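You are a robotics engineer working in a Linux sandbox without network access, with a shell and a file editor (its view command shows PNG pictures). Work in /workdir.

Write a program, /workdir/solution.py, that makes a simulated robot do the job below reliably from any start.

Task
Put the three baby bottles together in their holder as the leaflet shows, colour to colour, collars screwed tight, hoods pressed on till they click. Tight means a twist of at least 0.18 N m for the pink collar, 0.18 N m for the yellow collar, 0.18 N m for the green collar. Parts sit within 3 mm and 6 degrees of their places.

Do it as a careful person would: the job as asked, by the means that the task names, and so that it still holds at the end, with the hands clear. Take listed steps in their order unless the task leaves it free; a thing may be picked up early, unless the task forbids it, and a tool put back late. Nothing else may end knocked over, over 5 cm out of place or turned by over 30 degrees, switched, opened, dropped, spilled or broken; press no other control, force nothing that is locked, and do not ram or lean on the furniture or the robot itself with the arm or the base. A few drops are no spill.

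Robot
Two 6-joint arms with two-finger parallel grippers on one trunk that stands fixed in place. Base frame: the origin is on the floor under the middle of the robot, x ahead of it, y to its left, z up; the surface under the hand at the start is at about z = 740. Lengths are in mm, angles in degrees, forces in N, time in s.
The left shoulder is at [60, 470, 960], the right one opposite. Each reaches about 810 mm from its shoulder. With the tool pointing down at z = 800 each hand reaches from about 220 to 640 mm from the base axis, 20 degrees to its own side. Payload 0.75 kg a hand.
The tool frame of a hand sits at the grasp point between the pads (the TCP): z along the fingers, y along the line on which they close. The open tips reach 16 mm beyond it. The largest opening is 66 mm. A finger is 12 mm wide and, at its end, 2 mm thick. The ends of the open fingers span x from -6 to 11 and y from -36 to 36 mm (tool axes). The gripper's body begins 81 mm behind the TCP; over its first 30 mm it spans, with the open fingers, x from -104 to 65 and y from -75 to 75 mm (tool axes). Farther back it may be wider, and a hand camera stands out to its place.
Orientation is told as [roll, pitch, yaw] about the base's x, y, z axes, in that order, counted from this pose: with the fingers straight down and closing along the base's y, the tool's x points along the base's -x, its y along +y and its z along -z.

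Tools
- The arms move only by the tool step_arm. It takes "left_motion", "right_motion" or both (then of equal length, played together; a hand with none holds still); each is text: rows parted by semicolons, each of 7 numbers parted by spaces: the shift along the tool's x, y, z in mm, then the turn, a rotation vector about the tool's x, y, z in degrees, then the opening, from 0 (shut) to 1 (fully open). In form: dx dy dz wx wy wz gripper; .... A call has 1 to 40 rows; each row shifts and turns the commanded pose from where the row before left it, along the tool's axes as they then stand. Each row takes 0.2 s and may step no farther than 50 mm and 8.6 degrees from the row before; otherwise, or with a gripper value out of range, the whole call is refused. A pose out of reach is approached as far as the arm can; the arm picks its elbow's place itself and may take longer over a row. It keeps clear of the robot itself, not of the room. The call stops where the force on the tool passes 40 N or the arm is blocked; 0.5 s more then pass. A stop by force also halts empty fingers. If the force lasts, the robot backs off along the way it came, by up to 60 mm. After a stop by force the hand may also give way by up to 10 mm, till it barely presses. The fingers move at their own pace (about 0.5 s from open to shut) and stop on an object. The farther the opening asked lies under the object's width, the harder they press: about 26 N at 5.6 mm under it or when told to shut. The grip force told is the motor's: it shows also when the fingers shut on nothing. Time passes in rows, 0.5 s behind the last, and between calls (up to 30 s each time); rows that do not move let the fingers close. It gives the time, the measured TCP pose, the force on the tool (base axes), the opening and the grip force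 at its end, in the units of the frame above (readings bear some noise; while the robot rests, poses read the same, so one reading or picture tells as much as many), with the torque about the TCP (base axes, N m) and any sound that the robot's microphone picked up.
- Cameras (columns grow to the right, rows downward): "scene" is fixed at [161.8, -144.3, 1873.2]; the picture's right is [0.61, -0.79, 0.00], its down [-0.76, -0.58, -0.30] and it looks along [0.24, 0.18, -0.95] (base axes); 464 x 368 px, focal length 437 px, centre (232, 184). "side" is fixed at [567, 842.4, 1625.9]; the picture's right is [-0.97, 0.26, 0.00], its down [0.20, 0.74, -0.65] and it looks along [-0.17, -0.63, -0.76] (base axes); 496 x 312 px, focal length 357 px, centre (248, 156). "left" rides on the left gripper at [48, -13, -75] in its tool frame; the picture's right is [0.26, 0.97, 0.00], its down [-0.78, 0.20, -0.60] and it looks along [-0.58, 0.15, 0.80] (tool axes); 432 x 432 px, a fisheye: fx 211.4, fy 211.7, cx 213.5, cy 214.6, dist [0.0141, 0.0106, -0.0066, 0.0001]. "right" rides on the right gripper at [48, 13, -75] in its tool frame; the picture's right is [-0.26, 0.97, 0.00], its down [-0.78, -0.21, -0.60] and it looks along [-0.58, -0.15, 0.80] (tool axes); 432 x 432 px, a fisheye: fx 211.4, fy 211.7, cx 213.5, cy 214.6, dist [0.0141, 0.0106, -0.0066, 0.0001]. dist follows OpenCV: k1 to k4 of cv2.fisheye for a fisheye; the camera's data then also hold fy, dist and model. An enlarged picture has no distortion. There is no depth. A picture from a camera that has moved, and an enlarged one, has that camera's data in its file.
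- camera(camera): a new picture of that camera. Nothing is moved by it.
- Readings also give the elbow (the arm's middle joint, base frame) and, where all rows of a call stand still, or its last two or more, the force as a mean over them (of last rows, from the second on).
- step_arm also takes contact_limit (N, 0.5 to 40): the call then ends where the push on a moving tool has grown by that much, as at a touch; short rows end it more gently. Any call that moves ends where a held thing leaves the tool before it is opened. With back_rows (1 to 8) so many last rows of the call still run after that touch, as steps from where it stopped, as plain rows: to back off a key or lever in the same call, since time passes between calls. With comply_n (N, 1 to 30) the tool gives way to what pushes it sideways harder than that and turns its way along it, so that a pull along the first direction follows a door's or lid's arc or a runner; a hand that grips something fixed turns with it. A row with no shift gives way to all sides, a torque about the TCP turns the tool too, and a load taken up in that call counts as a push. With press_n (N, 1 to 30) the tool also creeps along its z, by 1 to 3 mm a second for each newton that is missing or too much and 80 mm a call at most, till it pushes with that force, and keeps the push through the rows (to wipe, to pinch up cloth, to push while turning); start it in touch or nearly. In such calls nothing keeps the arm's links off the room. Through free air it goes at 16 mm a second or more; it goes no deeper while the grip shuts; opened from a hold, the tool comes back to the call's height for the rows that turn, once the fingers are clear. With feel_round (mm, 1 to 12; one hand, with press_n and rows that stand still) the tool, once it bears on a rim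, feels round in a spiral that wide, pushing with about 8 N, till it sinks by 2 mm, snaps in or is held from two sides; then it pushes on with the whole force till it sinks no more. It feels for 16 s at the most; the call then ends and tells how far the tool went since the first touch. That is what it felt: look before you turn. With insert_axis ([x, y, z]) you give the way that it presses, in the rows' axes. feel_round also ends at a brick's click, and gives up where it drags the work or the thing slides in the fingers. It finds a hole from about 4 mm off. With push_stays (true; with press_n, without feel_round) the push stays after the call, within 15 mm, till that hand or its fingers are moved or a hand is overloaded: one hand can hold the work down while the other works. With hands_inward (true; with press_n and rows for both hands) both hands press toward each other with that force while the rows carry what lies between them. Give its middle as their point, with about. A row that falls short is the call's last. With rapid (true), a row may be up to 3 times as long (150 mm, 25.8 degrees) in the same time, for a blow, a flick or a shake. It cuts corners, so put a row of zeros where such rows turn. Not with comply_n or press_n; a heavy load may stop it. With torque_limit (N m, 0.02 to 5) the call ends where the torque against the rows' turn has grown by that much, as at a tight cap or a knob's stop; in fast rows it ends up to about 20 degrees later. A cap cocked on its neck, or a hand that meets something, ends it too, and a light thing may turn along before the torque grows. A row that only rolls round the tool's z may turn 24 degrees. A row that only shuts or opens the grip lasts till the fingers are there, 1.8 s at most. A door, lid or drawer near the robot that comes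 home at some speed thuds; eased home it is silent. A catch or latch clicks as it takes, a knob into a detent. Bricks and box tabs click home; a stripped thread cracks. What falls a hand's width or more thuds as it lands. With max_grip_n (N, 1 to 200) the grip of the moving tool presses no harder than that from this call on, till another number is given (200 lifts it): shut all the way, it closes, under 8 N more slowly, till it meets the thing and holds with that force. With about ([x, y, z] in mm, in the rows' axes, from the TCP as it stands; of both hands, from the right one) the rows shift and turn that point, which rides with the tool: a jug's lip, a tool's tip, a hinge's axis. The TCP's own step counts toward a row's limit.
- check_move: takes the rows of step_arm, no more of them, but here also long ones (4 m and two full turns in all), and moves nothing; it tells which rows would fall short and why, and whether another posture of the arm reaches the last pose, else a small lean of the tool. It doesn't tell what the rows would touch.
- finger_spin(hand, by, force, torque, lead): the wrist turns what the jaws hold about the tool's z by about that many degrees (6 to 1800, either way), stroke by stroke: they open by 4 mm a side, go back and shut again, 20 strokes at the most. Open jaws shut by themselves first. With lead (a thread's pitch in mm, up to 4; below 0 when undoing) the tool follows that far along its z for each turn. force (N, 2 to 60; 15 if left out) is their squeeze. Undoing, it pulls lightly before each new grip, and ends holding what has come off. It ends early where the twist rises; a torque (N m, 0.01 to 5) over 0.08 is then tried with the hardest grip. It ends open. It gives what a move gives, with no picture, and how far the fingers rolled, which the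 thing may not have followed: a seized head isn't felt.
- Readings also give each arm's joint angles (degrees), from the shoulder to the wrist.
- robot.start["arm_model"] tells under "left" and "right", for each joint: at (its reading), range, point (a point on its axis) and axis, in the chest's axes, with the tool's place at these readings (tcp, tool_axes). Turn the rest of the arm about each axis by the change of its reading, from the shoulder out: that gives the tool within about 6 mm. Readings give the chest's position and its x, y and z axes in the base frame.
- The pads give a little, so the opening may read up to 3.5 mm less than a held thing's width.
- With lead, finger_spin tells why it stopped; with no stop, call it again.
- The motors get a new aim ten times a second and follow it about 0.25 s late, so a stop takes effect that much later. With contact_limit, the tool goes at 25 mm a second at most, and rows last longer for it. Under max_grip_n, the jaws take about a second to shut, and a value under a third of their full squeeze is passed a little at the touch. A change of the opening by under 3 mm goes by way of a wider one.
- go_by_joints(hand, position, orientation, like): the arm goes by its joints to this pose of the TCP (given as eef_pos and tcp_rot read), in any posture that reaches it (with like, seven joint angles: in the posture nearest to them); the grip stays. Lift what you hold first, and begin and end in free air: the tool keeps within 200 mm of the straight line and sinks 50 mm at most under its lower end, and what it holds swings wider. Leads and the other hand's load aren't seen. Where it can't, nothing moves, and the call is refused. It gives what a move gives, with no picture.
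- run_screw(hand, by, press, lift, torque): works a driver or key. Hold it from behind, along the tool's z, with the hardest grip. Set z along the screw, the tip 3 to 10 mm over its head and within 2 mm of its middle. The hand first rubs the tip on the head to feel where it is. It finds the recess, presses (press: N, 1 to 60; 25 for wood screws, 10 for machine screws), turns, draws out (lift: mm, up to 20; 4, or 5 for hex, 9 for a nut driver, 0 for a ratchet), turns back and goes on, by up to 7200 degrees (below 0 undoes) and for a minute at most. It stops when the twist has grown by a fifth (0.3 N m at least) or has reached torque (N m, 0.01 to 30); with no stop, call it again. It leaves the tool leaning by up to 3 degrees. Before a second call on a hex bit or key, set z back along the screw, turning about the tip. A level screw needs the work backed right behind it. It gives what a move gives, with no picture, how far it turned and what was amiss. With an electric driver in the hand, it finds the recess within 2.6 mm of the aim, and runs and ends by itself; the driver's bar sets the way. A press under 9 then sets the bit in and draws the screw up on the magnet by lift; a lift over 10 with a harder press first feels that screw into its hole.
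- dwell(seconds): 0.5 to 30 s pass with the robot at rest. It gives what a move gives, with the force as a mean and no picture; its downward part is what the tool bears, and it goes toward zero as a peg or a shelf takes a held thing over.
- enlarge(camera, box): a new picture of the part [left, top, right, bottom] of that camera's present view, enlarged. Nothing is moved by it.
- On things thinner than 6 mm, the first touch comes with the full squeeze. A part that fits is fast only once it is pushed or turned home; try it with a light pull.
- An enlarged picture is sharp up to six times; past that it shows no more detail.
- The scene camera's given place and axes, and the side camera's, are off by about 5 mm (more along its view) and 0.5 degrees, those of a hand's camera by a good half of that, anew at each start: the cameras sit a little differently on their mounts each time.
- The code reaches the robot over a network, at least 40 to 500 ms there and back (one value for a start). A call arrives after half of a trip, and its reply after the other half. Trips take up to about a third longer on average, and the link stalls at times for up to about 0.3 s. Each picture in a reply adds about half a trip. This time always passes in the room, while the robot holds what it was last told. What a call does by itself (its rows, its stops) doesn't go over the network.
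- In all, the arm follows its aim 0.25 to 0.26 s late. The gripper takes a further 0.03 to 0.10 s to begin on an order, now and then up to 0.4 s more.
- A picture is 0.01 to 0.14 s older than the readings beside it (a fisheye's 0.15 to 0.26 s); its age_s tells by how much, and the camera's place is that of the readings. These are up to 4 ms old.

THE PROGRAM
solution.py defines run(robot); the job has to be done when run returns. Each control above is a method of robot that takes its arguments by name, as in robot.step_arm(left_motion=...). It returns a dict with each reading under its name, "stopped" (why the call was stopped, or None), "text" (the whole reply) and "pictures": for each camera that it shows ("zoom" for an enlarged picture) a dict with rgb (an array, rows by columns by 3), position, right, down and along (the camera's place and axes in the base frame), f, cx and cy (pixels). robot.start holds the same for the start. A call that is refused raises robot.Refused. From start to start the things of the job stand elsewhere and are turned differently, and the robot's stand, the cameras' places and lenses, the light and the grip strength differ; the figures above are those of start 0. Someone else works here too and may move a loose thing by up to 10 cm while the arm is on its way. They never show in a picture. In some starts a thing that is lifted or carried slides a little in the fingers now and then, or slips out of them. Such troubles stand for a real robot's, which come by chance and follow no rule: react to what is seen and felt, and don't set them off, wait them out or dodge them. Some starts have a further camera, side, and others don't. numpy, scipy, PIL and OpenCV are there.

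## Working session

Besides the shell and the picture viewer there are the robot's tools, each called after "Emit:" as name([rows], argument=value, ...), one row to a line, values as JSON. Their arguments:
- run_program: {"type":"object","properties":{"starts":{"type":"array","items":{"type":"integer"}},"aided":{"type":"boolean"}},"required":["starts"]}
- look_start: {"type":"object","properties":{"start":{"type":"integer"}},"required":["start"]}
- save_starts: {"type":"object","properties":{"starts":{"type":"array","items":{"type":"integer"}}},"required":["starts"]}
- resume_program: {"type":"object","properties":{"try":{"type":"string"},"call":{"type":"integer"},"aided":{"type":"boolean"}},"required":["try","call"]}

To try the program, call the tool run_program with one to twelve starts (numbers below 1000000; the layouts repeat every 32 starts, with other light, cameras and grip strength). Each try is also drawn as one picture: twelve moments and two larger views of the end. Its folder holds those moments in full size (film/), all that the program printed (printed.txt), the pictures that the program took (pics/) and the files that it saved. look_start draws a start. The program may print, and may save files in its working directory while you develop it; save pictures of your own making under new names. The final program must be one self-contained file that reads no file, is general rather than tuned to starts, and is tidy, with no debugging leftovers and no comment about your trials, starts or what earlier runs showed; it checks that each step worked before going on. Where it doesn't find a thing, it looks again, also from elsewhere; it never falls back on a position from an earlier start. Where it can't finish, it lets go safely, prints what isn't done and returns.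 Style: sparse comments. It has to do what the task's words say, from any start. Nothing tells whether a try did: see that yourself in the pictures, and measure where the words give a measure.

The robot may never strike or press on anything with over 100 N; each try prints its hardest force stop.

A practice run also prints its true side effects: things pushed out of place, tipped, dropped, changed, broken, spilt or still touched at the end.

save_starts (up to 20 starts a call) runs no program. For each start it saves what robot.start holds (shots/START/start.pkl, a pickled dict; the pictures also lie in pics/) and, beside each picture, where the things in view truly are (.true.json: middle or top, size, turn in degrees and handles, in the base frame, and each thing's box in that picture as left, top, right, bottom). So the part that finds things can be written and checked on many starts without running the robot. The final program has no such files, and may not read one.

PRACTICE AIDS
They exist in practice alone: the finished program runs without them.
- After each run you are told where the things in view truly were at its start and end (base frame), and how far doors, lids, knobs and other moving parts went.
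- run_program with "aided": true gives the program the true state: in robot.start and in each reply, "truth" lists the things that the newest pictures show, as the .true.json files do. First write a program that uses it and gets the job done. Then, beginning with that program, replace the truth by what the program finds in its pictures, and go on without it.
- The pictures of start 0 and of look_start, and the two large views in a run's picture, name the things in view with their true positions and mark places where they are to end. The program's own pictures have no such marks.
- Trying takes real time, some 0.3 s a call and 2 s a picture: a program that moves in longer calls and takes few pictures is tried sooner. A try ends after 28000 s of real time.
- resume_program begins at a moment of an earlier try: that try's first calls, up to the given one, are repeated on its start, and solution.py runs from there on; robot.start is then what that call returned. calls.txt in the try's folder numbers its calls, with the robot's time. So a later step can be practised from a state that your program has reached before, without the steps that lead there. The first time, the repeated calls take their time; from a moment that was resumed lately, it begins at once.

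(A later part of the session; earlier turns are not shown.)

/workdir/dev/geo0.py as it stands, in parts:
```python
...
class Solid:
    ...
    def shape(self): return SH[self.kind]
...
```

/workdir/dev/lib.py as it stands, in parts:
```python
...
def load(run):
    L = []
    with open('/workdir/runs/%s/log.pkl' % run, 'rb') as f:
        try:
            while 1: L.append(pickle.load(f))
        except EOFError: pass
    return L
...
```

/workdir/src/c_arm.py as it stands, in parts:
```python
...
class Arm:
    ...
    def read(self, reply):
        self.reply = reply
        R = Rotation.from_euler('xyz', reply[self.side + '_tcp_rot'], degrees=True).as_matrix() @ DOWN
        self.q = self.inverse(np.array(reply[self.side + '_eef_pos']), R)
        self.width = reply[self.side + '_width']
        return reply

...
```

```bash
cd /workdir; cat src/c_arm.py src/d_world.py
```

```text
# ---------------------------------------------------------------- arms

UPPER_ARM, FOREARM, HAND, CRANK = 305.9, 300.0, 200.0, 11.31
JOINT_LO = np.array([-150, -95, 26, -100, 20, -168])
JOINT_HI = np.array([150, 67, 168, 100, 120, 168])
OPEN = 66.0
TIP_X, TIP_Z = 3.2, 15.3
CAMERA_PLAY = np.array([0.35, 0.35, 0.35, 0.08, 0.08, 0.08])


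class Trouble(Exception):
    """A step did not work."""


def finger_edges(width):
    """Outline rows of both fingertips in the tool frame."""
    rows = []
    for a, b, normal, count in (((7, 0, 15), (-0.7, 0, 15), (0, -1, 1), 6),
                                ((-2.3, 0, 12), (-10.1, 0, -25), (-1, -1, 0), 12),
                                ((8.6, 2.7, 12), (13.4, 12.8, -12), (1, 0, 1), 12)):
        points = np.linspace(a, b, count) + [0, width / 2, 0]
        rows.append(np.c_[points, np.tile(np.r_[np.subtract(b, a), normal], (count, 1))])
    rows = np.vstack(rows)
    return np.vstack([rows, rows * np.tile([1, -1, 1], 3)])


def finger_slices():
    """(z, least x, greatest x, thickness) down a finger."""
    return [(15.3, -1.7, 8, 1.5), (5, -3.8, 10, 6), (-8, -6.5, 12.7, 11.5), (-22, -9.5, 15.5, 17),
            (-40, -13, 21, 25), (-55, -16, 32, 36), (-78, -16, 32, 36)]


def hand_points(width):
    """Points on the fingers, the gripper's body, its motor and the wrist, in the tool frame."""
    points = [(x, side * (width / 2 + t), z) for z, lo, hi, thick in finger_slices()
              for x in (lo, (lo + hi) / 2, hi) for t in (0, thick) for side in (1, -1)]
    points += itertools.product((-30, 0, 30), (-75, -50, -25, 0, 25, 50, 75), (-81, -105))
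    points += itertools.product((45, 65), (-30, 0, 30), (-72, -105))
    points += itertools.product((-104, -80, -55), (-25, 0, 25), (-95, -130))
    points += itertools.product((-35, 35), (-40, 40), (-150, -200))
    return np.array(points, float)


class Arm:
    """One arm: its kinematics, its calibration against the cameras, and motion that allows for joint friction."""

    def __init__(self, robot, side, estimate):
        self.robot, self.side, self.estimate = robot, side, estimate
        self.sign = 1 if side == 'left' else -1
        self.shoulder = np.round(np.add(robot.start['arm_model'][side]['point'][1], robot.start['chest position']), -1)
        # joint offsets, sag, base shift and lean, camera shift and turn
        sigma = [1.2, 0.8, 0.8, 3, 2, 3.5] + [0.3, 0.3, 0.2] + [5, 5, 3, 0.3, 0.3] + [3, 3, 3, 0.25, 0.25, 0.25]
        self.index = estimate.add(0, sigma)
        self.grip, self.held, self.slack = 1.0, None, np.zeros(6)
        self.read(robot.start)
        picture = View(robot.start['pictures'][side])
        self.mount = np.array([48, -12.5 * self.sign, -75]), self.forward(self.q)[1].T @ picture.R

    # kinematics as the motors read them

    def chain(self, q):
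        """Joint axes, points on them, and the tool's pose."""
        base = rot_z(q[0])
        fore = base @ rot_y(q[1] + q[2])
        wrist = fore @ rot_z(q[3]) @ rot_y(q[4])
        elbow = self.shoulder + UPPER_ARM * (base @ rot_y(q[1] + CRANK))[:, 2]
        centre = elbow + FOREARM * fore[:, 2]
        axes = np.array([UP, base[:, 1], base[:, 1], fore[:, 2], wrist[:, 1], wrist[:, 2]])
        points = np.array([self.shoulder, self.shoulder, elbow, centre, centre, centre])
        return axes, points, centre + HAND * wrist[:, 2], wrist @ rot_z(q[5])

    def forward(self, q):
        return self.chain(q)[2:]

    def inverse(self, p, R):
        w = p - HAND * R[..., 2] - self.shoulder
        reach, lean = norm(w), angle(unit(w), UP)
        bend = np.arccos(np.clip((reach ** 2 - UPPER_ARM ** 2 - FOREARM ** 2) / (2 * UPPER_ARM * FOREARM), -1, 1))
        upper = lean - np.degrees(np.arctan2(FOREARM * np.sin(bend), UPPER_ARM + FOREARM * np.cos(bend)))
        fore = upper + np.degrees(bend)
        M = np.swapaxes(rot_z(bearing(w)) @ rot_y(fore), -1, -2) @ R
        wrist = np.arctan2(M[..., 1, 2], M[..., 0, 2]), np.arccos(M[..., 2, 2]), np.arctan2(M[..., 2, 1], -M[..., 2, 0])
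        return np.stack([bearing(w), upper - CRANK, fore - upper + CRANK, *np.degrees(wrist)], -1)

    # kinematics as they truly are

    @staticmethod
    def loads(q):
        upper, fore, hand = np.sin(np.radians([q[..., 1] + CRANK, q[..., 1] + q[..., 2], q[..., 1] + q[..., 2] + q[..., 4]]))
        return np.stack([upper + 0.6 * fore + 0.2 * hand, fore + 0.3 * hand, hand], -1)

    def joint_error(self, q, k):
        error = np.zeros_like(q) + k[:6]
        error[..., [1, 2, 4]] += k[6:9] * self.loads(q)
        return error

    def pose_at(self, q, k=None):
        k = self.estimate.x[self.index] if k is None else k
        p, R = self.forward(q + self.joint_error(q, k))
        lean = turn([k[12], k[13], 0])
        return self.shoulder + k[9:12] + lean @ (p - self.shoulder), lean @ R

    def pose(self):
        return self.pose_at(self.q)

    def joints_for(self, p, R):
        k = self.estimate.x[self.index]
        lean = turn([k[12], k[13], 0])
        q = self.inverse(self.shoulder + (p - self.shoulder - k[9:12]) @ lean, lean.T @ R)
        return q - self.joint_error(q, k)

    def margin(self, p, R):
        """Degrees left to the nearest joint limit; below zero where the pose is out of reach."""
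        q = self.joints_for(p, R)
        return np.minimum(q - JOINT_LO, JOINT_HI - q).min(-1)

    def camera(self, k):
        """The camera's pose, and how it shifts and turns with each calibration entry."""
        p, R = self.pose_at(self.q, k)
        eye = p + R @ (self.mount[0] + k[14:17])
        axes, points, _, _ = self.chain(self.q + self.joint_error(self.q, k))
        joints = np.c_[np.radians(np.cross(axes, eye - points)), axes]
        level, none = np.eye(3)[:2], np.zeros((3, 3))
        ways = np.vstack([joints, joints[[1, 2, 4]] * self.loads(self.q)[:, None], np.c_[np.eye(3), none],
                          np.c_[np.radians(np.cross(level, eye - self.shoulder)), level], np.c_[R.T, none], np.c_[none, R.T]])
        return eye, R @ turn(k[17:20]) @ self.mount[1], ways.T

    # motion

    def read(self, reply):
        self.reply = reply
        R = Rotation.from_euler('xyz', reply[self.side + '_tcp_rot'], degrees=True).as_matrix() @ DOWN
        self.q = self.inverse(np.array(reply[self.side + '_eef_pos']), R)
        self.width = reply[self.side + '_width']
        return reply

    def aim(self, q, slack):
        """The command under which the joints come to rest at q; slack is the way each last moved."""
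        reach = UPPER_ARM * np.sin(np.radians(q[1] + CRANK)) + FOREARM * np.sin(np.radians(q[1] + q[2]))
        sag = np.array([0, 0.21 - 0.00275 * reach, -0.47, 0, 0, 0])
        return q + sag + slack * np.array([0.1, 0.0017 * reach, 0.44, 0.18, 0.22, 0.15])

    def send(self, rows, **options):
        text = ';'.join(' '.join('%.3f' % v for v in row) for row in rows)
        return self.read(self.robot.step_arm(**{self.side + '_motion': text}, **options))

    def follow(self, path, rest=0, **options):
        """Run along joint positions, one a row; gives the reason if the arm was stopped."""
        rows, slacks, last, slack = [], [], self.q, self.slack
        p, R = self.forward(self.aim(last, slack))
        for q in path:
            slack = np.where(np.abs(q - last) > 0.02, np.sign(q - last), slack)
            p1, R1 = self.forward(self.aim(q, slack))
            parts = int(max(norm(p1 - p) / 49, norm(turn_of(R.T @ R1)) / 8.5)) + 1
            part = turn_of(R.T @ R1) / parts
            for i in range(parts):
                rows.append([*((R @ turn(part * i)).T @ (p1 - p) / parts), *part, self.grip])
                slacks.append(slack)
            p, R, last = p1, R1, q
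        rows += [[0, 0, 0, 0, 0, 0, self.grip]] * rest
        slacks += [slack] * rest
        for i in range(0, len(rows), 40):
            stopped = self.send(rows[i:i + 40], **options)['stopped']
            self.slack = slacks[i:i + 40][-1]
            if stopped:
                note('stopped:', stopped, self.reply[self.side + '_contact_force'])  #DBG
                return stopped
        return None

    def line(self, p, R, pace=20.0, start=None):
        """Joint positions along a straight line of the true tool."""
        p0, R0 = start or self.pose()
        swing = turn_of(R @ R0.T)
        count = int(max(norm(p - p0) / pace, norm(swing) / 6)) + 1
        s = np.arange(1, count + 1)[:, None] / count
        return list(self.joints_for(p0 + s * (p - p0), turn(s * swing) @ R0))

    def settle(self, p, R, within=0.7, tries=5):
        """Creep onto a pose; gives the distance that is left."""
        goal = self.joints_for(p, R)
        for attempt in range(tries + 1):
            p1, R1 = self.pose()
            left = norm(p1 - p)
            if attempt == tries or (left < within and norm(turn_of(R @ R1.T)) < within):
                note('settled', attempt, np.round(p1 - p, 1), np.round(turn_of(R1 @ R.T), 1))  #DBG
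                return left
            off = np.abs(goal - self.q) > within * np.array([0.06, 0.07, 0.09, 0.2, 0.17, 0.5])
            self.follow([np.where(off, goal, self.q)])

    def set_grip(self, opening, **options):
        self.grip = float(np.clip(opening / OPEN, 0, 1))
        return self.send([[0, 0, 0, 0, 0, 0, self.grip]], **options)

    def cover(self, view):
        """Mark the pixels that this hand's own fingers hide."""
        p, R = self.pose()
        slices = finger_slices()
        for side, pair in itertools.product((1, -1), zip(slices, slices[1:])):
            corners = [(x, side * (self.width / 2 + t), z) for z, lo, hi, thick in pair for x in (lo, hi) for t in (0, thick)]
            hull = cv2.convexHull(np.round(view.project(p + np.array(corners) @ R.T)).astype(np.int32))
            cv2.fillConvexPoly(view.blind, hull, 1)
        view.blind[int(view.c[1] + 0.8 * view.f[1]):] = 1
        view.blind = cv2.dilate(view.blind, np.ones((5, 5), np.uint8))


# ---------------------------------------------------------------- what stands where

class Part(Solid):
    """A solid whose place is part of the estimate."""

    def __init__(self, estimate, solid):
        self.estimate, self.index = estimate, estimate.add(0, [1, 1, 1])
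        super().__init__(solid.kind, solid.colour, solid.p, solid.R)
        self.state = 'loose'

    @property
    def p(self):
        return self.estimate.x[self.index]

    @p.setter
    def p(self, value):
        self.estimate.x[self.index] = value

    def put(self, solid, sigma):
        self.R = solid.R
        self.estimate.reset(self.index, solid.p, sigma)

    def __str__(self):
        return ' '.join(filter(None, (self.colour, self.kind)))


class FixedCamera:
    def __init__(self, picture, estimate):
        view = View(picture)
        self.p, self.R = view.p, view.R
        self.index = estimate.add(0, [6, 6, 9, 0.5, 0.5, 0.5])

    def camera(self, k):
        return self.p + k[:3], turn(k[3:]) @ self.R, np.eye(6)


class World:
    def __init__(self, robot):
        self.robot, self.estimate = robot, Filter()
        self.arms = [Arm(robot, side, self.estimate) for side in ('left', 'right')]
        self.scene = FixedCamera(robot.start['pictures']['scene'], self.estimate)
        self.parts = []

    def standing(self):
        return [part for part in self.parts if part.state in ('loose', 'fitted')]

    def place_view(self, view, source):
        view.p, view.R, _ = source.camera(self.estimate.x[source.index])

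    def find_fingers(self, arm, view):
        """Calibrate the camera's place on the gripper by the fingertips in its picture."""
        estimate, index = self.estimate, arm.index[14:20]
        before, information = estimate.x.copy(), np.linalg.inv(estimate.P)
        for reach in (14, 10, 7, 5, 3, 2, 2):
            self.place_view(view, arm)
            p, R = arm.pose()
            rows = (finger_edges(arm.width).reshape(-1, 3) @ R.T).reshape(-1, 9) + np.r_[p, np.zeros(6)]
            X, uv, n = view.contour(rows)
            offset, strength, slope = view.edges(X, uv, n, 'black', reach)
            J = np.zeros((len(X), len(before)))
            J[:, index] = -np.c_[slope @ R, np.radians(np.cross(X - view.p, slope)) @ R]
            x, H, misfit = robust_step(J, offset, strength * 0.5, information, information @ (before - estimate.x), reach)
            estimate.x += x
        support = np.mean(strength * (np.abs(misfit) < 1.2))
        note('fingers', arm.side, round(support, 2), np.round(estimate.x[index], 2))  #DBG
        if support > 0.55:
            estimate.P = np.linalg.inv(H)
        else:
            estimate.x[:] = before
        return support > 0.55

    def rough_turn(self, view, parts):
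        """The turn of the camera that best lays the coloured parts over their colours."""
        spots = {'ring': (31, 37), 'collar': (19, 24), 'hood': (15, 35), 'vent': (13, 62)}
        best = np.zeros(3)
        around = np.array([heading(a) for a in range(0, 360, 45)])
        marks = [(part.tint, part.p + (around * spots[part.kind][0] + UP * spots[part.kind][1]) @ part.R.T)
                 for part in parts if part.kind in spots]
        maps = {tint: cv2.GaussianBlur(likeness(view.rgb, tint), (0, 0), 2) for tint, _ in marks}
        for step, count in ((1.5, 6), (0.5, 3)):
            turns = best + step * np.array(list(itertools.product(range(-count, count + 1), repeat=3)))
            back, score = turn(-turns), -0.01 * norm(turns) ** 2
            for tint, X in marks:
                uv = view.project(np.einsum('kij,nj->kni', back, X - view.p) + view.p).astype(np.float32)
                score = score + cv2.remap(maps[tint], uv[..., 0].copy(), uv[..., 1].copy(), cv2.INTER_LINEAR).sum(1)
            best = turns[np.argmax(score)]
        return best

    def adjust(self, view, source, parts, others, reaches, first_turn):
        """Fit the estimate to the parts' edges in one picture; gives the information and each part's support."""
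        estimate, size = self.estimate, len(self.estimate.x)
        before = estimate.x.copy()
        information = np.zeros((size + 6 + len(parts),) * 2)
        information[:size, :size] = np.linalg.inv(estimate.P)
        extra = np.arange(size, len(information))
        play = CAMERA_PLAY if isinstance(source, Arm) else CAMERA_PLAY / 4
        information[extra, extra] = 1 / np.r_[play, np.full(len(parts), 0.3)] ** 2
        wobble = np.r_[np.zeros(3), first_turn]
        for reach in reaches:
            eye, R, ways = source.camera(estimate.x[source.index])
            view.p, view.R = eye + wobble[:3], turn(wobble[3:]) @ R
            blocks, owners = [], []
            for i, part in enumerate(parts):
                X, uv, n = view.outline(part, others)
                if len(X) >= 12:
                    offset, strength, slope = view.edges(X, uv, n, part.tint, reach)
                    J = np.zeros((len(X), len(information)))
                    J[:, size:size + 6] = -np.c_[slope, np.radians(np.cross(X - view.p, slope))]
                    J[:, source.index] = J[:, size:size + 6] @ ways
                    J[:, part.index], J[:, size + 6 + i] = slope, 1
                    blocks.append(np.c_[J, offset, strength, strength * point_weight(len(X))])
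                    owners += [i] * len(X)
            if not blocks:
                return None, {}
            rows, owners = np.vstack(blocks), np.array(owners)
            pull = information @ np.r_[before - estimate.x, -wobble, np.zeros(len(parts))]
            x, H, misfit = robust_step(rows[:, :-3], rows[:, -3], rows[:, -1], information, pull, reach)
            estimate.x += x[:size]
            wobble += x[size:size + 6]
        eye, R, _ = source.camera(estimate.x[source.index])
        view.p, view.R = eye + wobble[:3], turn(wobble[3:]) @ R
        on_edge = rows[:, -2] * (np.abs(misfit) < 1.2)
        return H, {parts[i]: (on_edge[owners == i].mean(), np.sum(owners == i)) for i in set(owners)}

    def observe(self, view, source, hiding=()):
        """Update the estimate from one picture; gives the support of each part that should be in it."""
        estimate = self.estimate
        self.place_view(view, source)
        others = self.standing() + list(hiding)
        parts = [part for part in self.standing() if view.pixel_size(part.middle) < 3.6]
        ways = source.camera(estimate.x[source.index])[2][3:]
        doubt = np.sqrt(np.trace(ways @ estimate.P[np.ix_(source.index, source.index)] @ ways.T))
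        first_turn = self.rough_turn(view, parts) if doubt > 1.2 else np.zeros(3)
        reaches = (9, 7, 5, 3, 2, 2) if doubt > 0.4 else (6, 4, 2, 2)
        before, supports = estimate.x.copy(), {}
        for _ in range(3):
            H, support = self.adjust(view, source, parts, others, reaches, first_turn)
            supports.update(support)
            parts = [part for part in support if support[part][0] > 0.4]
            if len(parts) == len(support) and len(parts) >= (4 if doubt > 1.2 else 1):
                estimate.P = np.linalg.inv(H)[:len(before), :len(before)]
                break
            estimate.x[:] = before
        else:
            self.place_view(view, source)
        note('seen', round(doubt, 2), ' '.join('%s%s:%.2f/%d' % ((k.colour or ' ')[0], k.kind[0], *v) for k, v in supports.items()))  #DBG
        return supports

    def look(self, arm):
        reply = self.robot.camera(camera=arm.side)
        view = View(reply['pictures'][arm.side])
        self.place_view(view, arm)
        arm.cover(view)
        return view
```

```bash
cd /workdir; cat dev/dbg.py dev/lib.py dev/build.sh dev/mont.py dev/exp1.py dev/exp4.py
```

```text
import pickle, time
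LOG = []
_f = open('trace.txt', 'w')
np.set_printoptions(precision=1, suppress=True, linewidth=200)
def note(*a):
    print('[%d]' % Tap.n, *a, file=_f, flush=True)
class Tap:
    n = 0
    truth = None
    replay = None
    def __init__(self, robot):
        self._r = robot; self.start = robot.start; self.Refused = robot.Refused; self._old = []
        if Tap.replay:
            with open('/workdir/runs/%s/log.pkl' % Tap.replay[0], 'rb') as f:
                self._old = [pickle.load(f) for _ in range(Tap.replay[1] + 1)]
            self.start = self._old.pop(0)[2]
        Tap.truth = self.start.get('truth')
        self._log = open('log.pkl', 'wb'); pickle.dump(('start', {}, self.start), self._log)
    def __getattr__(self, name):
        def call(**k):
            if self._old:
                n0, k0, r = self._old.pop(0); assert n0 == name, (n0, name, Tap.n)
            else:
                r = getattr(self._r, name)(**k)
            Tap.n += 1
            if r.get('truth'): Tap.truth = r['truth']
            pickle.dump((name, k, r), self._log); self._log.flush()
            odd = [l for l in r['text'].split('\n') if not l.startswith(('t:', 'left_', 'right_', 'chest', 'left joints', 'right joints', 'taken', 'stops so far')) and 'it has an f' not in l]
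            if odd: note('  >>', name, ' | '.join(odd))
            return r
        return call
def true_solids(truth=None):
    out = []
    for t in truth or Tap.truth:
        n = t['name']; c = np.array(t['centre'], float); col = n.replace('-', ' ').split()[0]
        if 'holder' in n:
            out += [Solid('ring', col, c - [0, 0, 19] + heading(t['yaw']) * k * RING_PITCH) for col, k in (('pink', -1), ('yellow', 0), ('green', 1))]
            continue
        kind = ([k for k in SHAPES if k in n] or [None])[0]
        if kind is None or 'brush' in n or 'rack' in n: continue
        s = Solid(kind, col if col in COLOURS else None, c - UP * SHAPES[kind].height / 2); s.tilt = t['tilt']; s.yaw = t['yaw']; out.append(s)
    for s in out:
        if abs(s.p[2] - TABLE) < 0.8: s.p[2] = TABLE
    return out
def truth_near(p, r=45):
    return [(t['name'].replace('-banded feeding', ''), t['centre'], t['yaw'], t['tilt']) for t in Tap.truth or [] if norm(np.array(t['centre'][:2]) - p[:2]) < r or 'holder' in t['name']]
def sketch(view, solids, name, scale=2):
    if Tap.replay and Tap.n <= Tap.replay[1]: return
    im = cv2.resize((view.rgb[..., ::-1] ** 0.8 * 255).astype(np.uint8), None, fx=scale, fy=scale, interpolation=cv2.INTER_CUBIC)
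    b = cv2.resize(view.blind, None, fx=scale, fy=scale, interpolation=cv2.INTER_NEAREST)
    im[cv2.morphologyEx(b, cv2.MORPH_GRADIENT, np.ones((2, 2))) > 0] = (90, 0, 90)
    for s in solids:
        for u in view.outline(s, solids)[1]:
            cv2.circle(im, tuple(np.round((u + 0.5) * scale - 0.5).astype(int)), 1, (255, 255, 0) if s.kind != 'vent' else (0, 0, 255), -1)
    cv2.imwrite('v%04d_%s.jpg' % (Tap.n, name.replace(' ', '_')), im)
import sys, pickle, os
os.chdir('/tmp')
src = ''.join(open('/workdir/src/' + f).read() for f in sorted(os.listdir('/workdir/src')) if f.endswith('.py'))
exec(src + open('/workdir/dev/dbg.py').read())
os.chdir('/workdir')
def load(run):
    L = []
    with open('/workdir/runs/%s/log.pkl' % run, 'rb') as f:
        try:
            while 1: L.append(pickle.load(f))
        except EOFError: pass
    return L
class Fake:
    def __init__(self, start): self.start = start
#!/bin/bash
# build.sh [experiment file]
cd /workdir
cat src/*.py dev/dbg.py ${1:-dev/main_dbg.py} > solution.py; python3 -m py_compile solution.py
import sys,cv2,numpy as np,os
def mont(files,out='/tmp/m.png',cols=4,h=432):
    ims=[]
    for f in files:
        im=cv2.imread(f); s=h/max(im.shape[:2]); im=cv2.resize(im,None,fx=s,fy=s,interpolation=cv2.INTER_CUBIC if s>1 else cv2.INTER_AREA)
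        c=np.zeros((h,h,3),np.uint8); c[:im.shape[0],:im.shape[1]]=im[:h,:h]
        cv2.putText(c,os.path.basename(f)[:-4],(3,14),0,0.5,(0,255,255),1); ims.append(c)
    cols=min(cols,len(ims))
    while len(ims)%cols: ims.append(np.zeros((h,h,3),np.uint8))
    cv2.imwrite(out,np.vstack([np.hstack(ims[i:i+cols]) for i in range(0,len(ims),cols)]))
if __name__=='__main__':
    mont(sys.argv[3:],cols=int(sys.argv[1]),h=int(sys.argv[2]))


GRIP = {'bottle': (97, 7, 40), 'vent': (59, 3.5, 39), 'teat': (9, 4.5, 27), 'collar': (9, 6.5, 54), 'hood': (18, 9, 53)}
def swing(arm, p, R):
    q = arm.joints_for(p, R); n = int(max(np.abs(q - arm.q) / [3.5, 4, 4, 6, 6, 7])) + 2
    s = np.arange(1, n + 1) / n
    return arm.follow([arm.q + (q - arm.q) * x for x in s], rest=1)
def tool(arm, p, tilt=0, yaw=0):
    return rot_z(bearing(p - arm.shoulder)) @ rot_y(-tilt) @ rot_z(yaw) @ DOWN
def calibrate(w, arm):
    for i, (p, tilt, yaw) in enumerate((([400, 200, 950], 0, 0), ([400, 300, 950], 0, -70), ([450, 350, 950], 0, 70), ([350, 150, 930], -10, 40))):
        p = np.array(p, float) * [1, arm.sign, 1]
        swing(arm, p, tool(arm, p, tilt, yaw)); v = w.look(arm)
        if i < 2: w.find_fingers(arm, v)
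        w.observe(v, arm); sketch(v, w.standing(), 'cal')
    note(np.round(w.estimate.x[arm.index], 2))
def inhand(w, arm, v):
    p, R = arm.pose(); part, hp, hR = arm.held
    s, sup, n = fit([v], Solid(part.kind, part.colour, p + R @ hp, R @ hR), [], 2.5, 2.5, pivot=GRIP[part.kind][0])
    note('inhand', round(sup, 2), n, 'moved', R.T @ (s.p - p) - hp, 'tilt', turn_of(align(hR[:, 2], R.T @ s.axis)), 'mid', s.middle, truth_near(s.p, 25))
    arm.held = part, R.T @ (s.p - p), R.T @ s.R
    return s
def pick(w, arm, part, tilt=0, yaw=0):
    h, d, wd = GRIP[part.kind]; R = tool(arm, part.p, tilt, yaw)
    def at(): return part.p + UP * h - R @ [TIP_X if part.kind != 'collar' else 0.8, 0, TIP_Z - d]
    up = part.shape.height - h + d
    p, R0 = arm.pose(); arm.follow(arm.line(np.r_[p[:2], max(p[2], 940)], R0))
    swing(arm, np.r_[at()[:2], 940], R)
    arm.follow(arm.line(at() + UP * (up + 25), R), rest=1)
    v = w.look(arm); sup = w.observe(v, arm); sketch(v, w.standing(), 'pre')
    note('pick', part, part.p, truth_near(part.p, 110))
    if sup.get(part, (0,))[0] < 0.4:
        part.p = min(true_solids(), key=lambda s: norm(s.p - part.p) + 1000 * (s.kind != part.kind)).p
        return pick(w, arm, part, tilt, yaw)
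    arm.follow(arm.line(at(), R, 8)); arm.settle(at(), R)
    p, R = arm.pose()
    r = arm.set_grip(0); note('grip', r[arm.side + '_width'], r[arm.side + '_finger_force'], 'moved', arm.pose()[0] - p)
    p, R = arm.pose(); part.state = 'held'
    hp = R.T @ (part.p - p); hp[1] -= (hp + h * R.T @ part.axis)[1]
    arm.held = part, hp, R.T @ part.R
    arm.follow(arm.line(p + UP * 20, R, 8), rest=1)
    v = w.look(arm); s = inhand(w, arm, v); sketch(v, w.standing() + [s], 'held')
    arm.follow(arm.line(np.r_[p[:2], 965], R))
def put(w, arm, base, dz, above, yaw=0, limit=8):
    part = arm.held[0]
    def at(lift):
        _, hp, hR = arm.held
        R = align(R0 @ hR[:, 2], UP) @ R0
        return base.p + UP * (dz + lift) - R @ hp, R
    R0 = tool(arm, base.p, 8 * (part.kind == 'hood'), yaw)
    p, R = at(above + 10); swing(arm, np.r_[p[:2], max(p[2], 960)], R)
    arm.follow(arm.line(p, R), rest=1)
    v = w.look(arm); s = inhand(w, arm, v); w.observe(v, arm, [s]); sketch(v, w.standing() + [s], 'over')
    arm.follow(arm.line(*at(above), 5)); arm.settle(*at(above), 0.6)
    v = w.look(arm); s = inhand(w, arm, v); sketch(v, w.standing() + [s], 'near')
    note('base', base.p, 'F', arm.reply[arm.side + '_contact_force'])
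    st = arm.follow(arm.line(*at(-12), 3), contact_limit=limit)
    note('down', st, arm.pose()[0] - at(0)[0], 'F', arm.reply[arm.side + '_contact_force'])
    v = w.look(arm); s = inhand(w, arm, v); sketch(v, w.standing() + [s], 'down')
    return s
def release(w, arm, s, opening=66):
    part = arm.held[0]; arm.held = None
    p0 = arm.pose()[0]; arm.set_grip(opening); p, R = arm.pose(); note('opened, moved', p - p0)
    arm.follow(arm.line(p + UP * 50, R, 10), rest=1)
    part.put(s.at(s.p, np.eye(3)), [2, 2, 2]); part.state = 'fitted'
    v = w.look(arm); w.observe(v, arm); sketch(v, w.standing(), 'after'); note('released', part, part.p, truth_near(part.p))
    side(w, part.p + UP * 20)
def side(w, X):
    v = View(w.robot.start['pictures']['side']); u = v.project(X)
    w.robot.enlarge(camera='side', box=[int(u[0] - 41), int(u[1] - 26), int(u[0] + 41), int(u[1] + 26)])
def setup(robot):
    robot = Tap(robot); w = World(robot)
    for s in true_solids():
        part = Part(w.estimate, s); part.put(s, [4, 4, 0.3]); w.parts.append(part)
    return w
def get(w, kind, colour=None, near=None):
    return min((p for p in w.parts if p.kind == kind and p.colour == colour), key=lambda p: 0 if near is None else norm(p.p[:2] - near))
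def run(robot):
    w = setup(robot); L, Rr = w.arms
    p = np.array([250, -550, 1000.]); swing(Rr, p, tool(Rr, p))
    calibrate(w, L)
    note([(str(a), a.p - b.p) for a, b in zip(w.parts, true_solids(robot.start['truth']))])
    ring, bottle = get(w, 'ring', 'yellow'), get(w, 'bottle', 'yellow')
    pick(w, L, bottle); s = put(w, L, ring, 12, 30); release(w, L, s)
    pick(w, L, get(w, 'vent', None, [408, 425])); s = put(w, L, bottle, 50, 58); release(w, L, s)
    pick(w, L, get(w, 'teat', None, [299, 206])); s = put(w, L, bottle, 113, 10); release(w, L, s)
    pick(w, L, get(w, 'collar', 'yellow')); s = put(w, L, bottle, 94, 62); side(w, s.p)
    note('calls', Tap.n); more(w, L)
def swing(arm, q):
    n = int(max(np.abs(q - arm.q) / [4, 4, 4, 6, 6, 7])) + 2
    return arm.follow([arm.q + (q - arm.q) * x for x in np.arange(1, n + 1) / n], rest=1)
def tool(arm, p, tilt=0, yaw=0):
    return rot_z(bearing(p - arm.shoulder)) @ rot_y(-tilt) @ rot_z(yaw) @ DOWN
def run(robot):
    robot = Tap(robot); w = World(robot)
    parks = [np.array([85, -45, 135, 0, 85, 0.]), np.array([-15, -45, 135, 0, 85, 0.])]
    for arm, q in zip(w.arms, parks): swing(arm, q); note(arm.pose()[0])
    h, wd = robot.camera(camera='scene')['pictures']['scene']['rgb'].shape[:2]
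    for i in range(3):
        for j in range(3):
            robot.enlarge(camera='scene', box=[wd * j // 3, h * i // 3, wd * (j + 1) // 3, h * (i + 1) // 3])
    for arm, q, poses in zip(w.arms, parks, ((([380, 500, 960], 0, 0), ([440, 380, 950], 10, -70), ([400, 200, 950], 0, 0), ([380, 60, 950], 15, 70)),
                                    (([380, -200, 960], 0, 0), ([420, -150, 950], 10, -70), ([360, -20, 950], 15, 60)))):
        for p, tilt, yaw in poses:
            p = np.array(p, float); swing(arm, arm.joints_for(p, tool(arm, p, tilt, yaw))); robot.camera(camera=arm.side)
        swing(arm, q)
```

```bash
cd /workdir; cat dev/exp2.py dev/exp3.py; cat > /tmp/a.py <<'E'
exec(open('/workdir/dev/lib.py').read())
for s in range(12):
    L=load('020_start%d'%s)
    out=[]
    for n,k,r in L:
        if n in('camera','enlarge'):
            for c,p in r['pictures'].items():
                if n=='enlarge' or c=='scene': out.append((c,p['rgb'].shape[:2],round(p['f']),round(p['cx'],1),round(p['cy'],1),int(p['rgb'].mean())))
    print(s,out[:4], 'side' in L[0][2]['pictures'])
print([ (k,type(v)) for k,v in L[0][2].items()])
print(L[0][2]['truth'])
E
python3 /tmp/a.py
```

```text
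Tap.replay = ('009_start3', 112)
def state(L, what):
    r = L.reply; note(what, 'tcp', L.pose()[0], 'F', r['left_contact_force'], 'T', r['left_torque'], 'w', r['left_width'], r['left_finger_force'], 'q', L.q)
def peek(w, L):
    v = w.look(L); sketch(v, [], 'peek'); note(truth_near(np.array([520, 300.]))); side(w, np.array([520, 300, 860.]))
def more(w, L):
    robot = w.robot
    state(L, 'before')
    L.send([[0, 0, 0, 0, 0, 0, 0]] * 5, press_n=8, feel_round=4); state(L, 'felt'); peek(w, L)
    L.read(robot.finger_spin(hand='left', by=180, lead=3, torque=0.25)); state(L, 'spun'); peek(w, L)
    L.read(robot.finger_spin(hand='left', by=900, lead=3, torque=0.25)); state(L, 'spun'); peek(w, L)
    L.grip = 1.0
    L.send([[0, 0, 0, 0, 0, -23, 1]] * 12); state(L, 'back')
    L.set_grip(0); state(L, 'shut'); yaws(w)
    K = np.array([0.75, 4.63, 3.96, 1.36, 0.65, 0.18])
    def bend(F):
        axes, pts, tcp, _ = L.chain(L.q + L.joint_error(L.q, w.estimate.x[L.index]))
        return np.cross(axes, (tcp - pts) / 1000) @ (-UP * F) / K
    q0 = L.q.copy(); cmd = [L.aim(L.q, L.slack)]
    def go(qs, **k):
        rows = []
        for q in qs:
            p, R = L.forward(cmd[0]); p1, R1 = L.forward(q); cmd[0] = q
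            rows.append([*(R.T @ (p1 - p)), *turn_of(R.T @ R1), 0])
        L.send(rows + [[0, 0, 0, 0, 0, 0, 0]] * 3, **k); note('e', np.round((cmd[0] - L.q) * 100), L.reply.get('left_mean force'))
    sl = np.array([0, 1, 1, 0, 0, 0.]); e6 = np.eye(6)[5]
    go([L.aim(q0, sl) + bend(F) for F in np.linspace(0, 20, 8)]); state(L, 'press'); yaws(w)
    base = cmd[0]
    go([base + e6 * a for a in np.linspace(6, 120, 20)]); state(L, 'roll'); yaws(w)
    for i in range(22):
        go([cmd[0] + e6 * 2.5, cmd[0] + e6 * 5]); state(L, 'roll'); yaws(w)
    peek(w, L)
    def stroke(F, a0, n, step, **k):
        L.slack = sl.copy(); q0 = L.q.copy()
        go([L.aim(q0, sl) + bend(f) for f in np.linspace(0, 0, 1)])
        L.set_grip(66); cmd[0] = L.aim(L.q, sl)
        p, R = L.pose(); Rn = tool(L, p) @ rot_z(a0); goal = np.r_[520.5, 299.5, 0] + UP * (zc[0]) - Rn @ [0.8, 0, 0]
        m = int(abs(L.q[5] - a0) / 20) + 1; L.send([[0, 0, 0, 0, 0, (a0 - L.q[5]) / m, 1]] * m); L.settle(goal, Rn, 0.8); L.set_grip(0); state(L, 'regrip')
        q0 = L.q.copy(); cmd[0] = L.aim(L.q, L.slack)
        go([L.aim(q0, sl) + bend(f) for f in np.linspace(0, F, 5)]); base = cmd[0]
        go([base + e6 * a for a in step * np.arange(1, n + 1)], **k); state(L, 'roll'); yaws(w)
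        if L.reply['stopped']: cmd[0] = L.q.copy()
        return L.reply['stopped']
    zc = [861]
    for i in range(5):
        if stroke(16, -140, 35, 8, torque_limit=0.15): break
        zc[0] -= 2
    peek(w, L)
    def regrip(a0):
        L.set_grip(66)
        p, R = L.pose(); Rn = tool(L, p) @ rot_z(a0); goal = np.r_[519.5, 300.3, 858.5] - Rn @ [0.8, 0, 0]
        m = int(abs(L.q[5] - a0) / 20) + 1; L.send([[0, 0, 0, 0, 0, (a0 - L.q[5]) / m, 1]] * m); L.settle(goal, Rn, 0.8); L.set_grip(0); state(L, 'regrip')
    for F in (15, 20, 25, 30):
        regrip(-60)
        for limit in (0.12, 0.16, 0.2, 0.24, 0.28, 0.32, 0.36):
            q0 = L.q.copy(); cmd[0] = L.aim(L.q, L.slack) if not L.reply['stopped'] else L.q.copy()
            go([L.aim(q0, sl) + bend(f) for f in np.linspace(0, F, 5)]); base = cmd[0]
            go([base + e6 * a for a in 1.5 * np.arange(1, 13)], torque_limit=limit); state(L, 'F %d limit %.2f turned %.1f' % (F, limit, L.q[5] - q0[5])); st = L.reply['stopped']; yaws(w)
            if not st:
                go([L.aim(L.q, sl) + bend(f) for f in np.linspace(F, 0, 4)]); L.slack = sl.copy()
                break
    def regrip(a0, z):
        L.set_grip(66)
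        p, R = L.pose(); Rn = tool(L, p) @ rot_z(a0); goal = np.r_[519., 300.3, z] - Rn @ [TIP_X, 0, TIP_Z]
        m = int(abs(L.q[5] - a0) / 20) + 1; L.send([[0, 0, 0, 0, 0, (a0 - L.q[5]) / m, 1]] * m); L.settle(goal, Rn, 0.8); L.set_grip(0); state(L, 'regrip')
    def ladder(F, limits, way=1):
        for limit in limits:
            q0 = L.q.copy(); cmd[0] = L.aim(L.q, L.slack) if not L.reply['stopped'] else L.q.copy()
            go([L.aim(q0, sl) + bend(f) for f in np.linspace(0, F, 5)]); base = cmd[0]
            go([base + e6 * a * way for a in 1.0 * np.arange(1, 13)], torque_limit=limit); state(L, 'F %d limit %.2f turned %.1f' % (F, limit, L.q[5] - q0[5])); st = L.reply['stopped']; yaws(w)
            if not st:
                go([L.aim(L.q, sl) + bend(f) for f in np.linspace(F, 0, 4)]); L.slack = sl.copy()
                break
    regrip(-30, 845 + 19); peek(w, L)
    ladder(34, (0.1, 0.14, 0.18, 0.22, 0.26, 0.3), -1)
    regrip(-30, 845 + 19)
    ladder(34, (0.2, 0.2, 0.23, 0.26, 0.29, 0.32, 0.35, 0.4), 1); peek(w, L)
    L.set_grip(66); L.held = None; p, R = L.pose(); L.follow(L.line(p + UP * 90, R))
    col = get(w, 'collar', 'yellow'); col.put(Solid('collar', 'yellow', [519, 300.3, 845]), [2, 2, 2]); col.state = 'fitted'
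    for k in ('bottle', 'vent', 'teat'):
        q = get(w, k, 'yellow' if k == 'bottle' else None, [520, 300]); q.put(q.at([519, 300.3, q.p[2]]), [2, 2, 1])
    pick(w, L, get(w, 'hood', 'yellow'), 8); s = put(w, L, col, 16, 50)
    p, R = L.pose(); L.follow(L.line(p + UP * 15, R, 4), rest=3); yaws(w)
    t = [t for t in Tap.truth if t['name'] == 'yellow collar' or 'yellow-b' in t['name']][-1]['centre']; note(t)
    def at(z):
        _, hp, hR = L.held; R1 = align(R @ hR[:, 2], UP) @ R
        return np.r_[t[0] + 0.5, t[1], z] - R1 @ hp, R1
    v = w.look(L); inhand(w, L, v)
    L.settle(*at(905)); L.follow(L.line(*at(880), 4)); L.settle(*at(876)); yaws(w)
    L.follow(L.line(*at(864), 2), rest=2); state(L, 'on'); yaws(w)
    for F in (4, 8, 12, 16, 20, 24, 28):
        if F == 4: cmd[0] = L.aim(L.q, L.slack)
        go([L.aim(L.q, sl) + bend(F)]); state(L, 'F %d' % F); yaws(w)
    go([L.aim(L.q, sl) + bend(f) for f in np.linspace(28, 0, 4)]); peek(w, L)
    note([(t['name'], t['foot_top_z']) for t in Tap.truth if 'yellow' in t['name']])
def yaws(w):
    w.robot.camera(camera='left'); t = truth_near(np.array([520, 300.])); note([x for x in t if 'yellow' in x[0] or 'holder' in x[0]])
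Tap.replay = ('018_start3', 339)
def tool(arm, p, tilt=0, yaw=0):
    return rot_z(bearing(p - arm.shoulder)) @ rot_y(-tilt) @ rot_z(yaw) @ DOWN
def run(robot):
    robot = Tap(robot); arms = [Arm(robot, s, Filter()) for s in ('left', 'right')]
    for goal in ([520, 300, 930], [380, 420, 900]):
        cmd = []
        for arm in arms:
            p = np.array(goal, float) * [1, arm.sign, 1]; R = tool(arm, p)
            rpy = Rotation.from_matrix(R @ DOWN).as_euler('xyz', degrees=True)
            arm.read(robot.go_by_joints(hand=arm.side, position=list(p), orientation=list(rpy))); cmd.append(arm.inverse(p, R))
        period = np.array([28, 44, 36, 20, 24, 32]); step = np.array([0.06, 0.2, 0.14, 0.12, 0.12, 0.1])
        for i in range(90):
            d = step * np.where((i + period // 4) % period < period // 2, 1, -1); k = {}
            for j, arm in enumerate(arms):
                p, R = arm.forward(cmd[j]); cmd[j] = cmd[j] + d; p1, R1 = arm.forward(cmd[j])
                k[arm.side + '_motion'] = ' '.join('%.4f' % v for v in [*(R.T @ (p1 - p)), *turn_of(R.T @ R1), 1]) + ';0 0 0 0 0 0 1' * 3
            robot.step_arm(**k)
0 [('scene', (368, 464), 437, 232.0, 184.0, 71), ('zoom', (368, 464), 1316, 699.0, 554.4, 87), ('zoom', (368, 464), 1308, 233.5, 550.8, 104), ('zoom', (368, 464), 1308, -230.5, 550.8, 123)] True
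1 [('scene', (368, 464), 397, 232.0, 184.0, 66), ('zoom', (368, 464), 1196, 699.0, 554.4, 71), ('zoom', (368, 464), 1188, 233.5, 550.8, 97), ('zoom', (368, 464), 1188, -230.5, 550.8, 45)] True
2 [('scene', (368, 464), 322, 232.0, 184.0, 77), ('zoom', (368, 464), 969, 699.0, 554.4, 25), ('zoom', (368, 464), 962, 233.5, 550.8, 61), ('zoom', (368, 464), 962, -230.5, 550.8, 165)] True
3 [('scene', (368, 464), 381, 232.0, 184.0, 73), ('zoom', (368, 464), 1147, 699.0, 554.4, 85), ('zoom', (368, 464), 1139, 233.5, 550.8, 125), ('zoom', (368, 464), 1139, -230.5, 550.8, 43)] True
4 [('scene', (368, 464), 464, 232.0, 184.0, 76), ('zoom', (368, 464), 1398, 699.0, 554.4, 76), ('zoom', (368, 464), 1389, 233.5, 550.8, 136), ('zoom', (368, 464), 1389, -230.5, 550.8, 53)] True
5 [('scene', (368, 464), 435, 232.0, 184.0, 57), ('zoom', (368, 464), 1310, 699.0, 554.4, 134), ('zoom', (368, 464), 1301, 233.5, 550.8, 44), ('zoom', (368, 464), 1301, -230.5, 550.8, 21)] True
6 [('scene', (368, 464), 388, 232.0, 184.0, 112), ('zoom', (368, 464), 1169, 699.0, 554.4, 141), ('zoom', (368, 464), 1161, 233.5, 550.8, 67), ('zoom', (368, 464), 1161, -230.5, 550.8, 57)] True
7 [('scene', (368, 464), 413, 232.0, 184.0, 65), ('zoom', (368, 464), 1245, 699.0, 554.4, 74), ('zoom', (368, 464), 1237, 233.5, 550.8, 92), ('zoom', (368, 464), 1237, -230.5, 550.8, 55)] True
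8 [('scene', (368, 464), 279, 232.0, 184.0, 85), ('zoom', (368, 464), 840, 699.0, 554.4, 60), ('zoom', (368, 464), 834, 233.5, 550.8, 27), ('zoom', (368, 464), 834, -230.5, 550.8, 83)] True
9 [('scene', (368, 464), 413, 232.0, 184.0, 74), ('zoom', (368, 464), 1244, 699.0, 554.4, 101), ('zoom', (368, 464), 1236, 233.5, 550.8, 120), ('zoom', (368, 464), 1236, -230.5, 550.8, 41)] True
10 [('scene', (368, 464), 444, 232.0, 184.0, 71), ('zoom', (368, 464), 1338, 699.0, 554.4, 80), ('zoom', (368, 464), 1329, 233.5, 550.8, 93), ('zoom', (368, 464), 1329, -230.5, 550.8, 102)] True
11 [('scene', (368, 464), 506, 232.0, 184.0, 73), ('zoom', (368, 464), 1523, 699.0, 554.4, 104), ('zoom', (368, 464), 1513, 233.5, 550.8, 116), ('zoom', (368, 464), 1513, -230.5, 550.8, 76)] True
[('stopped', <class 'NoneType'>), ('text', <class 'str'>), ('t', <class 'float'>), ('left_eef_pos', <class 'list'>), ('left_tcp_rot', <class 'list'>), ('left_contact_force', <class 'list'>), ('left_torque', <class 'list'>), ('left_width', <class 'float'>), ('left_finger_force', <class 'float'>), ('left_joint angles', <class 'list'>), ('left_elbow', <class 'list'>), ('right_eef_pos', <class 'list'>), ('right_tcp_rot', <class 'list'>), ('right_contact_force', <class 'list'>), ('right_torque', <class 'list'>), ('right_width', <class 'float'>), ('right_finger_force', <class 'float'>), ('right_joint angles', <class 'list'>), ('right_elbow', <class 'list'>), ('chest position', <class 'list'>), ('chest axes', <class 'list'>), ('truth', <class 'list'>), ('pictures', <class 'dict'>), ('arm_model', <class 'dict'>)]
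[{'name': 'bottle holder', 'centre': [442.0, 126.0, 759.0], 'size': [270.0, 96.0, 38.0], 'yaw': 85.0, 'tilt': 0, 'foot_top_z': [740.0, 778.0]}, {'name': 'pink-banded feeding bottle', 'centre': [284.0, 266.0, 792.0], 'size': [54.0, 54.0, 104.0], 'yaw': 110.0, 'tilt': 0, 'foot_top_z': [740.0, 844.0]}, {'name': 'vent tube', 'centre': [595.0, 589.0, 774.0], 'size': [39.0, 39.0, 68.0], 'yaw': 42.0, 'tilt': 0, 'foot_top_z': [740.0, 808.0]}, {'name': 'teat', 'centre': [528.0, -228.0, 759.0], 'size': [39.0, 39.0, 38.0], 'yaw': 13.0, 'tilt': 0, 'foot_top_z': [740.0, 778.0]}, {'name': 'yellow-banded feeding bottle', 'centre': [429.0, 436.0, 792.0], 'size': [54.0, 54.0, 104.0], 'yaw': 110.0, 'tilt': 0, 'foot_top_z': [740.0, 844.0]}, {'name': 'vent tube', 'centre': [349.0, 579.0, 774.0], 'size': [39.0, 39.0, 68.0], 'yaw': 147.0, 'tilt': 0, 'foot_top_z': [740.0, 808.0]}, {'name': 'teat', 'centre': [631.0, -131.0, 759.0], 'size': [39.0, 39.0, 38.0], 'yaw': 124.0, 'tilt': 0, 'foot_top_z': [740.0, 778.0]}, {'name': 'green-banded feeding bottle', 'centre': [620.0, 485.0, 792.0], 'size': [54.0, 54.0, 104.0], 'yaw': 131.0, 'tilt': 0, 'foot_top_z': [740.0, 844.0]}, {'name': 'vent tube', 'centre': [292.0, 446.0, 774.0], 'size': [39.0, 39.0, 68.0], 'yaw': -18.0, 'tilt': 0, 'foot_top_z': [740.0, 808.0]}, {'name': 'teat', 'centre': [284.0, -120.0, 759.0], 'size': [39.0, 39.0, 38.0], 'yaw': -161.0, 'tilt': 0, 'foot_top_z': [740.0, 778.0]}, {'name': 'pink collar', 'centre': [312.0, 122.0, 752.0], 'size': [54.0, 54.0, 25.0], 'yaw': 139.0, 'tilt': 0, 'foot_top_z': [740.0, 765.0]}, {'name': 'pink hood', 'centre': [456.0, -131.0, 764.0], 'size': [53.0, 53.0, 49.0], 'yaw': 16.0, 'tilt': 0, 'foot_top_z': [740.0, 789.0]}, {'name': 'yellow collar', 'centre': [345.0, -297.0, 752.0], 'size': [54.0, 54.0, 25.0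], 'yaw': -31.0, 'tilt': 0, 'foot_top_z': [740.0, 765.0]}, {'name': 'yellow hood', 'centre': [551.0, -96.0, 764.0], 'size': [53.0, 53.0, 49.0], 'yaw': 111.0, 'tilt': 0, 'foot_top_z': [740.0, 789.0]}, {'name': 'green collar', 'centre': [440.0, -315.0, 752.0], 'size': [54.0, 54.0, 25.0], 'yaw': -3.0, 'tilt': 0, 'foot_top_z': [740.0, 765.0]}, {'name': 'green hood', 'centre': [561.0, 62.0, 764.0], 'size': [53.0, 53.0, 49.0], 'yaw': 26.0, 'tilt': 0, 'foot_top_z': [740.0, 789.0]}]
```

View /workdir/start0/pics/000_scene.png

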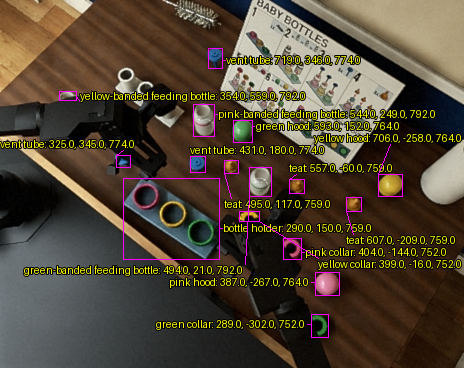

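```bash
cd /workdir; cat > /tmp/a.py <<'E'
exec(open('/workdir/dev/lib.py').read())
def mosaic(whole,tiles,k=3):
    h,w=whole['rgb'].shape[:2]
    rgb=cv2.resize(whole['rgb'],None,fx=k,fy=k)
    for t in tiles:
        s=k*whole['f']/t['f']
        M=np.array([[s,0,k*whole['cx']-0.5-s*(t['cx']-0.5)],[0,s,k*whole['cy']-0.5-s*(t['cy']-0.5)]])
        cv2.warpAffine(t['rgb'],M,(w*k,h*k),rgb,cv2.INTER_LINEAR,cv2.BORDER_TRANSPARENT)
    return dict(whole,rgb=rgb,f=k*whole['f'],cx=k*whole['cx'],cy=k*whole['cy'])
for s in range(12):
    L=load('020_start%d'%s)
    whole=[r['pictures']['scene'] for n,k,r in L if n=='camera' and k['camera']=='scene'][0]
    tiles=[r['pictures']['zoom'] for n,k,r in L if n=='enlarge']
    if s==0: print({k:v for k,v in whole.items() if k!='rgb'},{k:v for k,v in tiles[0].items() if k!='rgb'})
    m=mosaic(whole,tiles); cv2.imwrite('/tmp/mo%d.png'%s,m['rgb'][...,::-1])
E
python3 /tmp/a.py; python3 dev/mont.py 2 1000 /tmp/mo0.png /tmp/mo2.png /tmp/mo5.png /tmp/mo8.png
```

```text
{'position': array([ 161.8, -144.3, 1873.2]), 'right': array([ 0.6, -0.8,  0. ]), 'down': array([-0.8, -0.6, -0.3]), 'along': array([ 0.2,  0.2, -1. ]), 'f': 436.8, 'cx': 232.0, 'cy': 184.0, 'age_s': 0.046} {'position': array([ 161.8, -144.3, 1873.2]), 'right': array([ 0.6, -0.8,  0. ]), 'down': array([-0.8, -0.6, -0.3]), 'along': array([ 0.2,  0.2, -1. ]), 'f': 1316.1, 'cx': 699.0, 'cy': 554.4, 'age_s': 0.029}
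```

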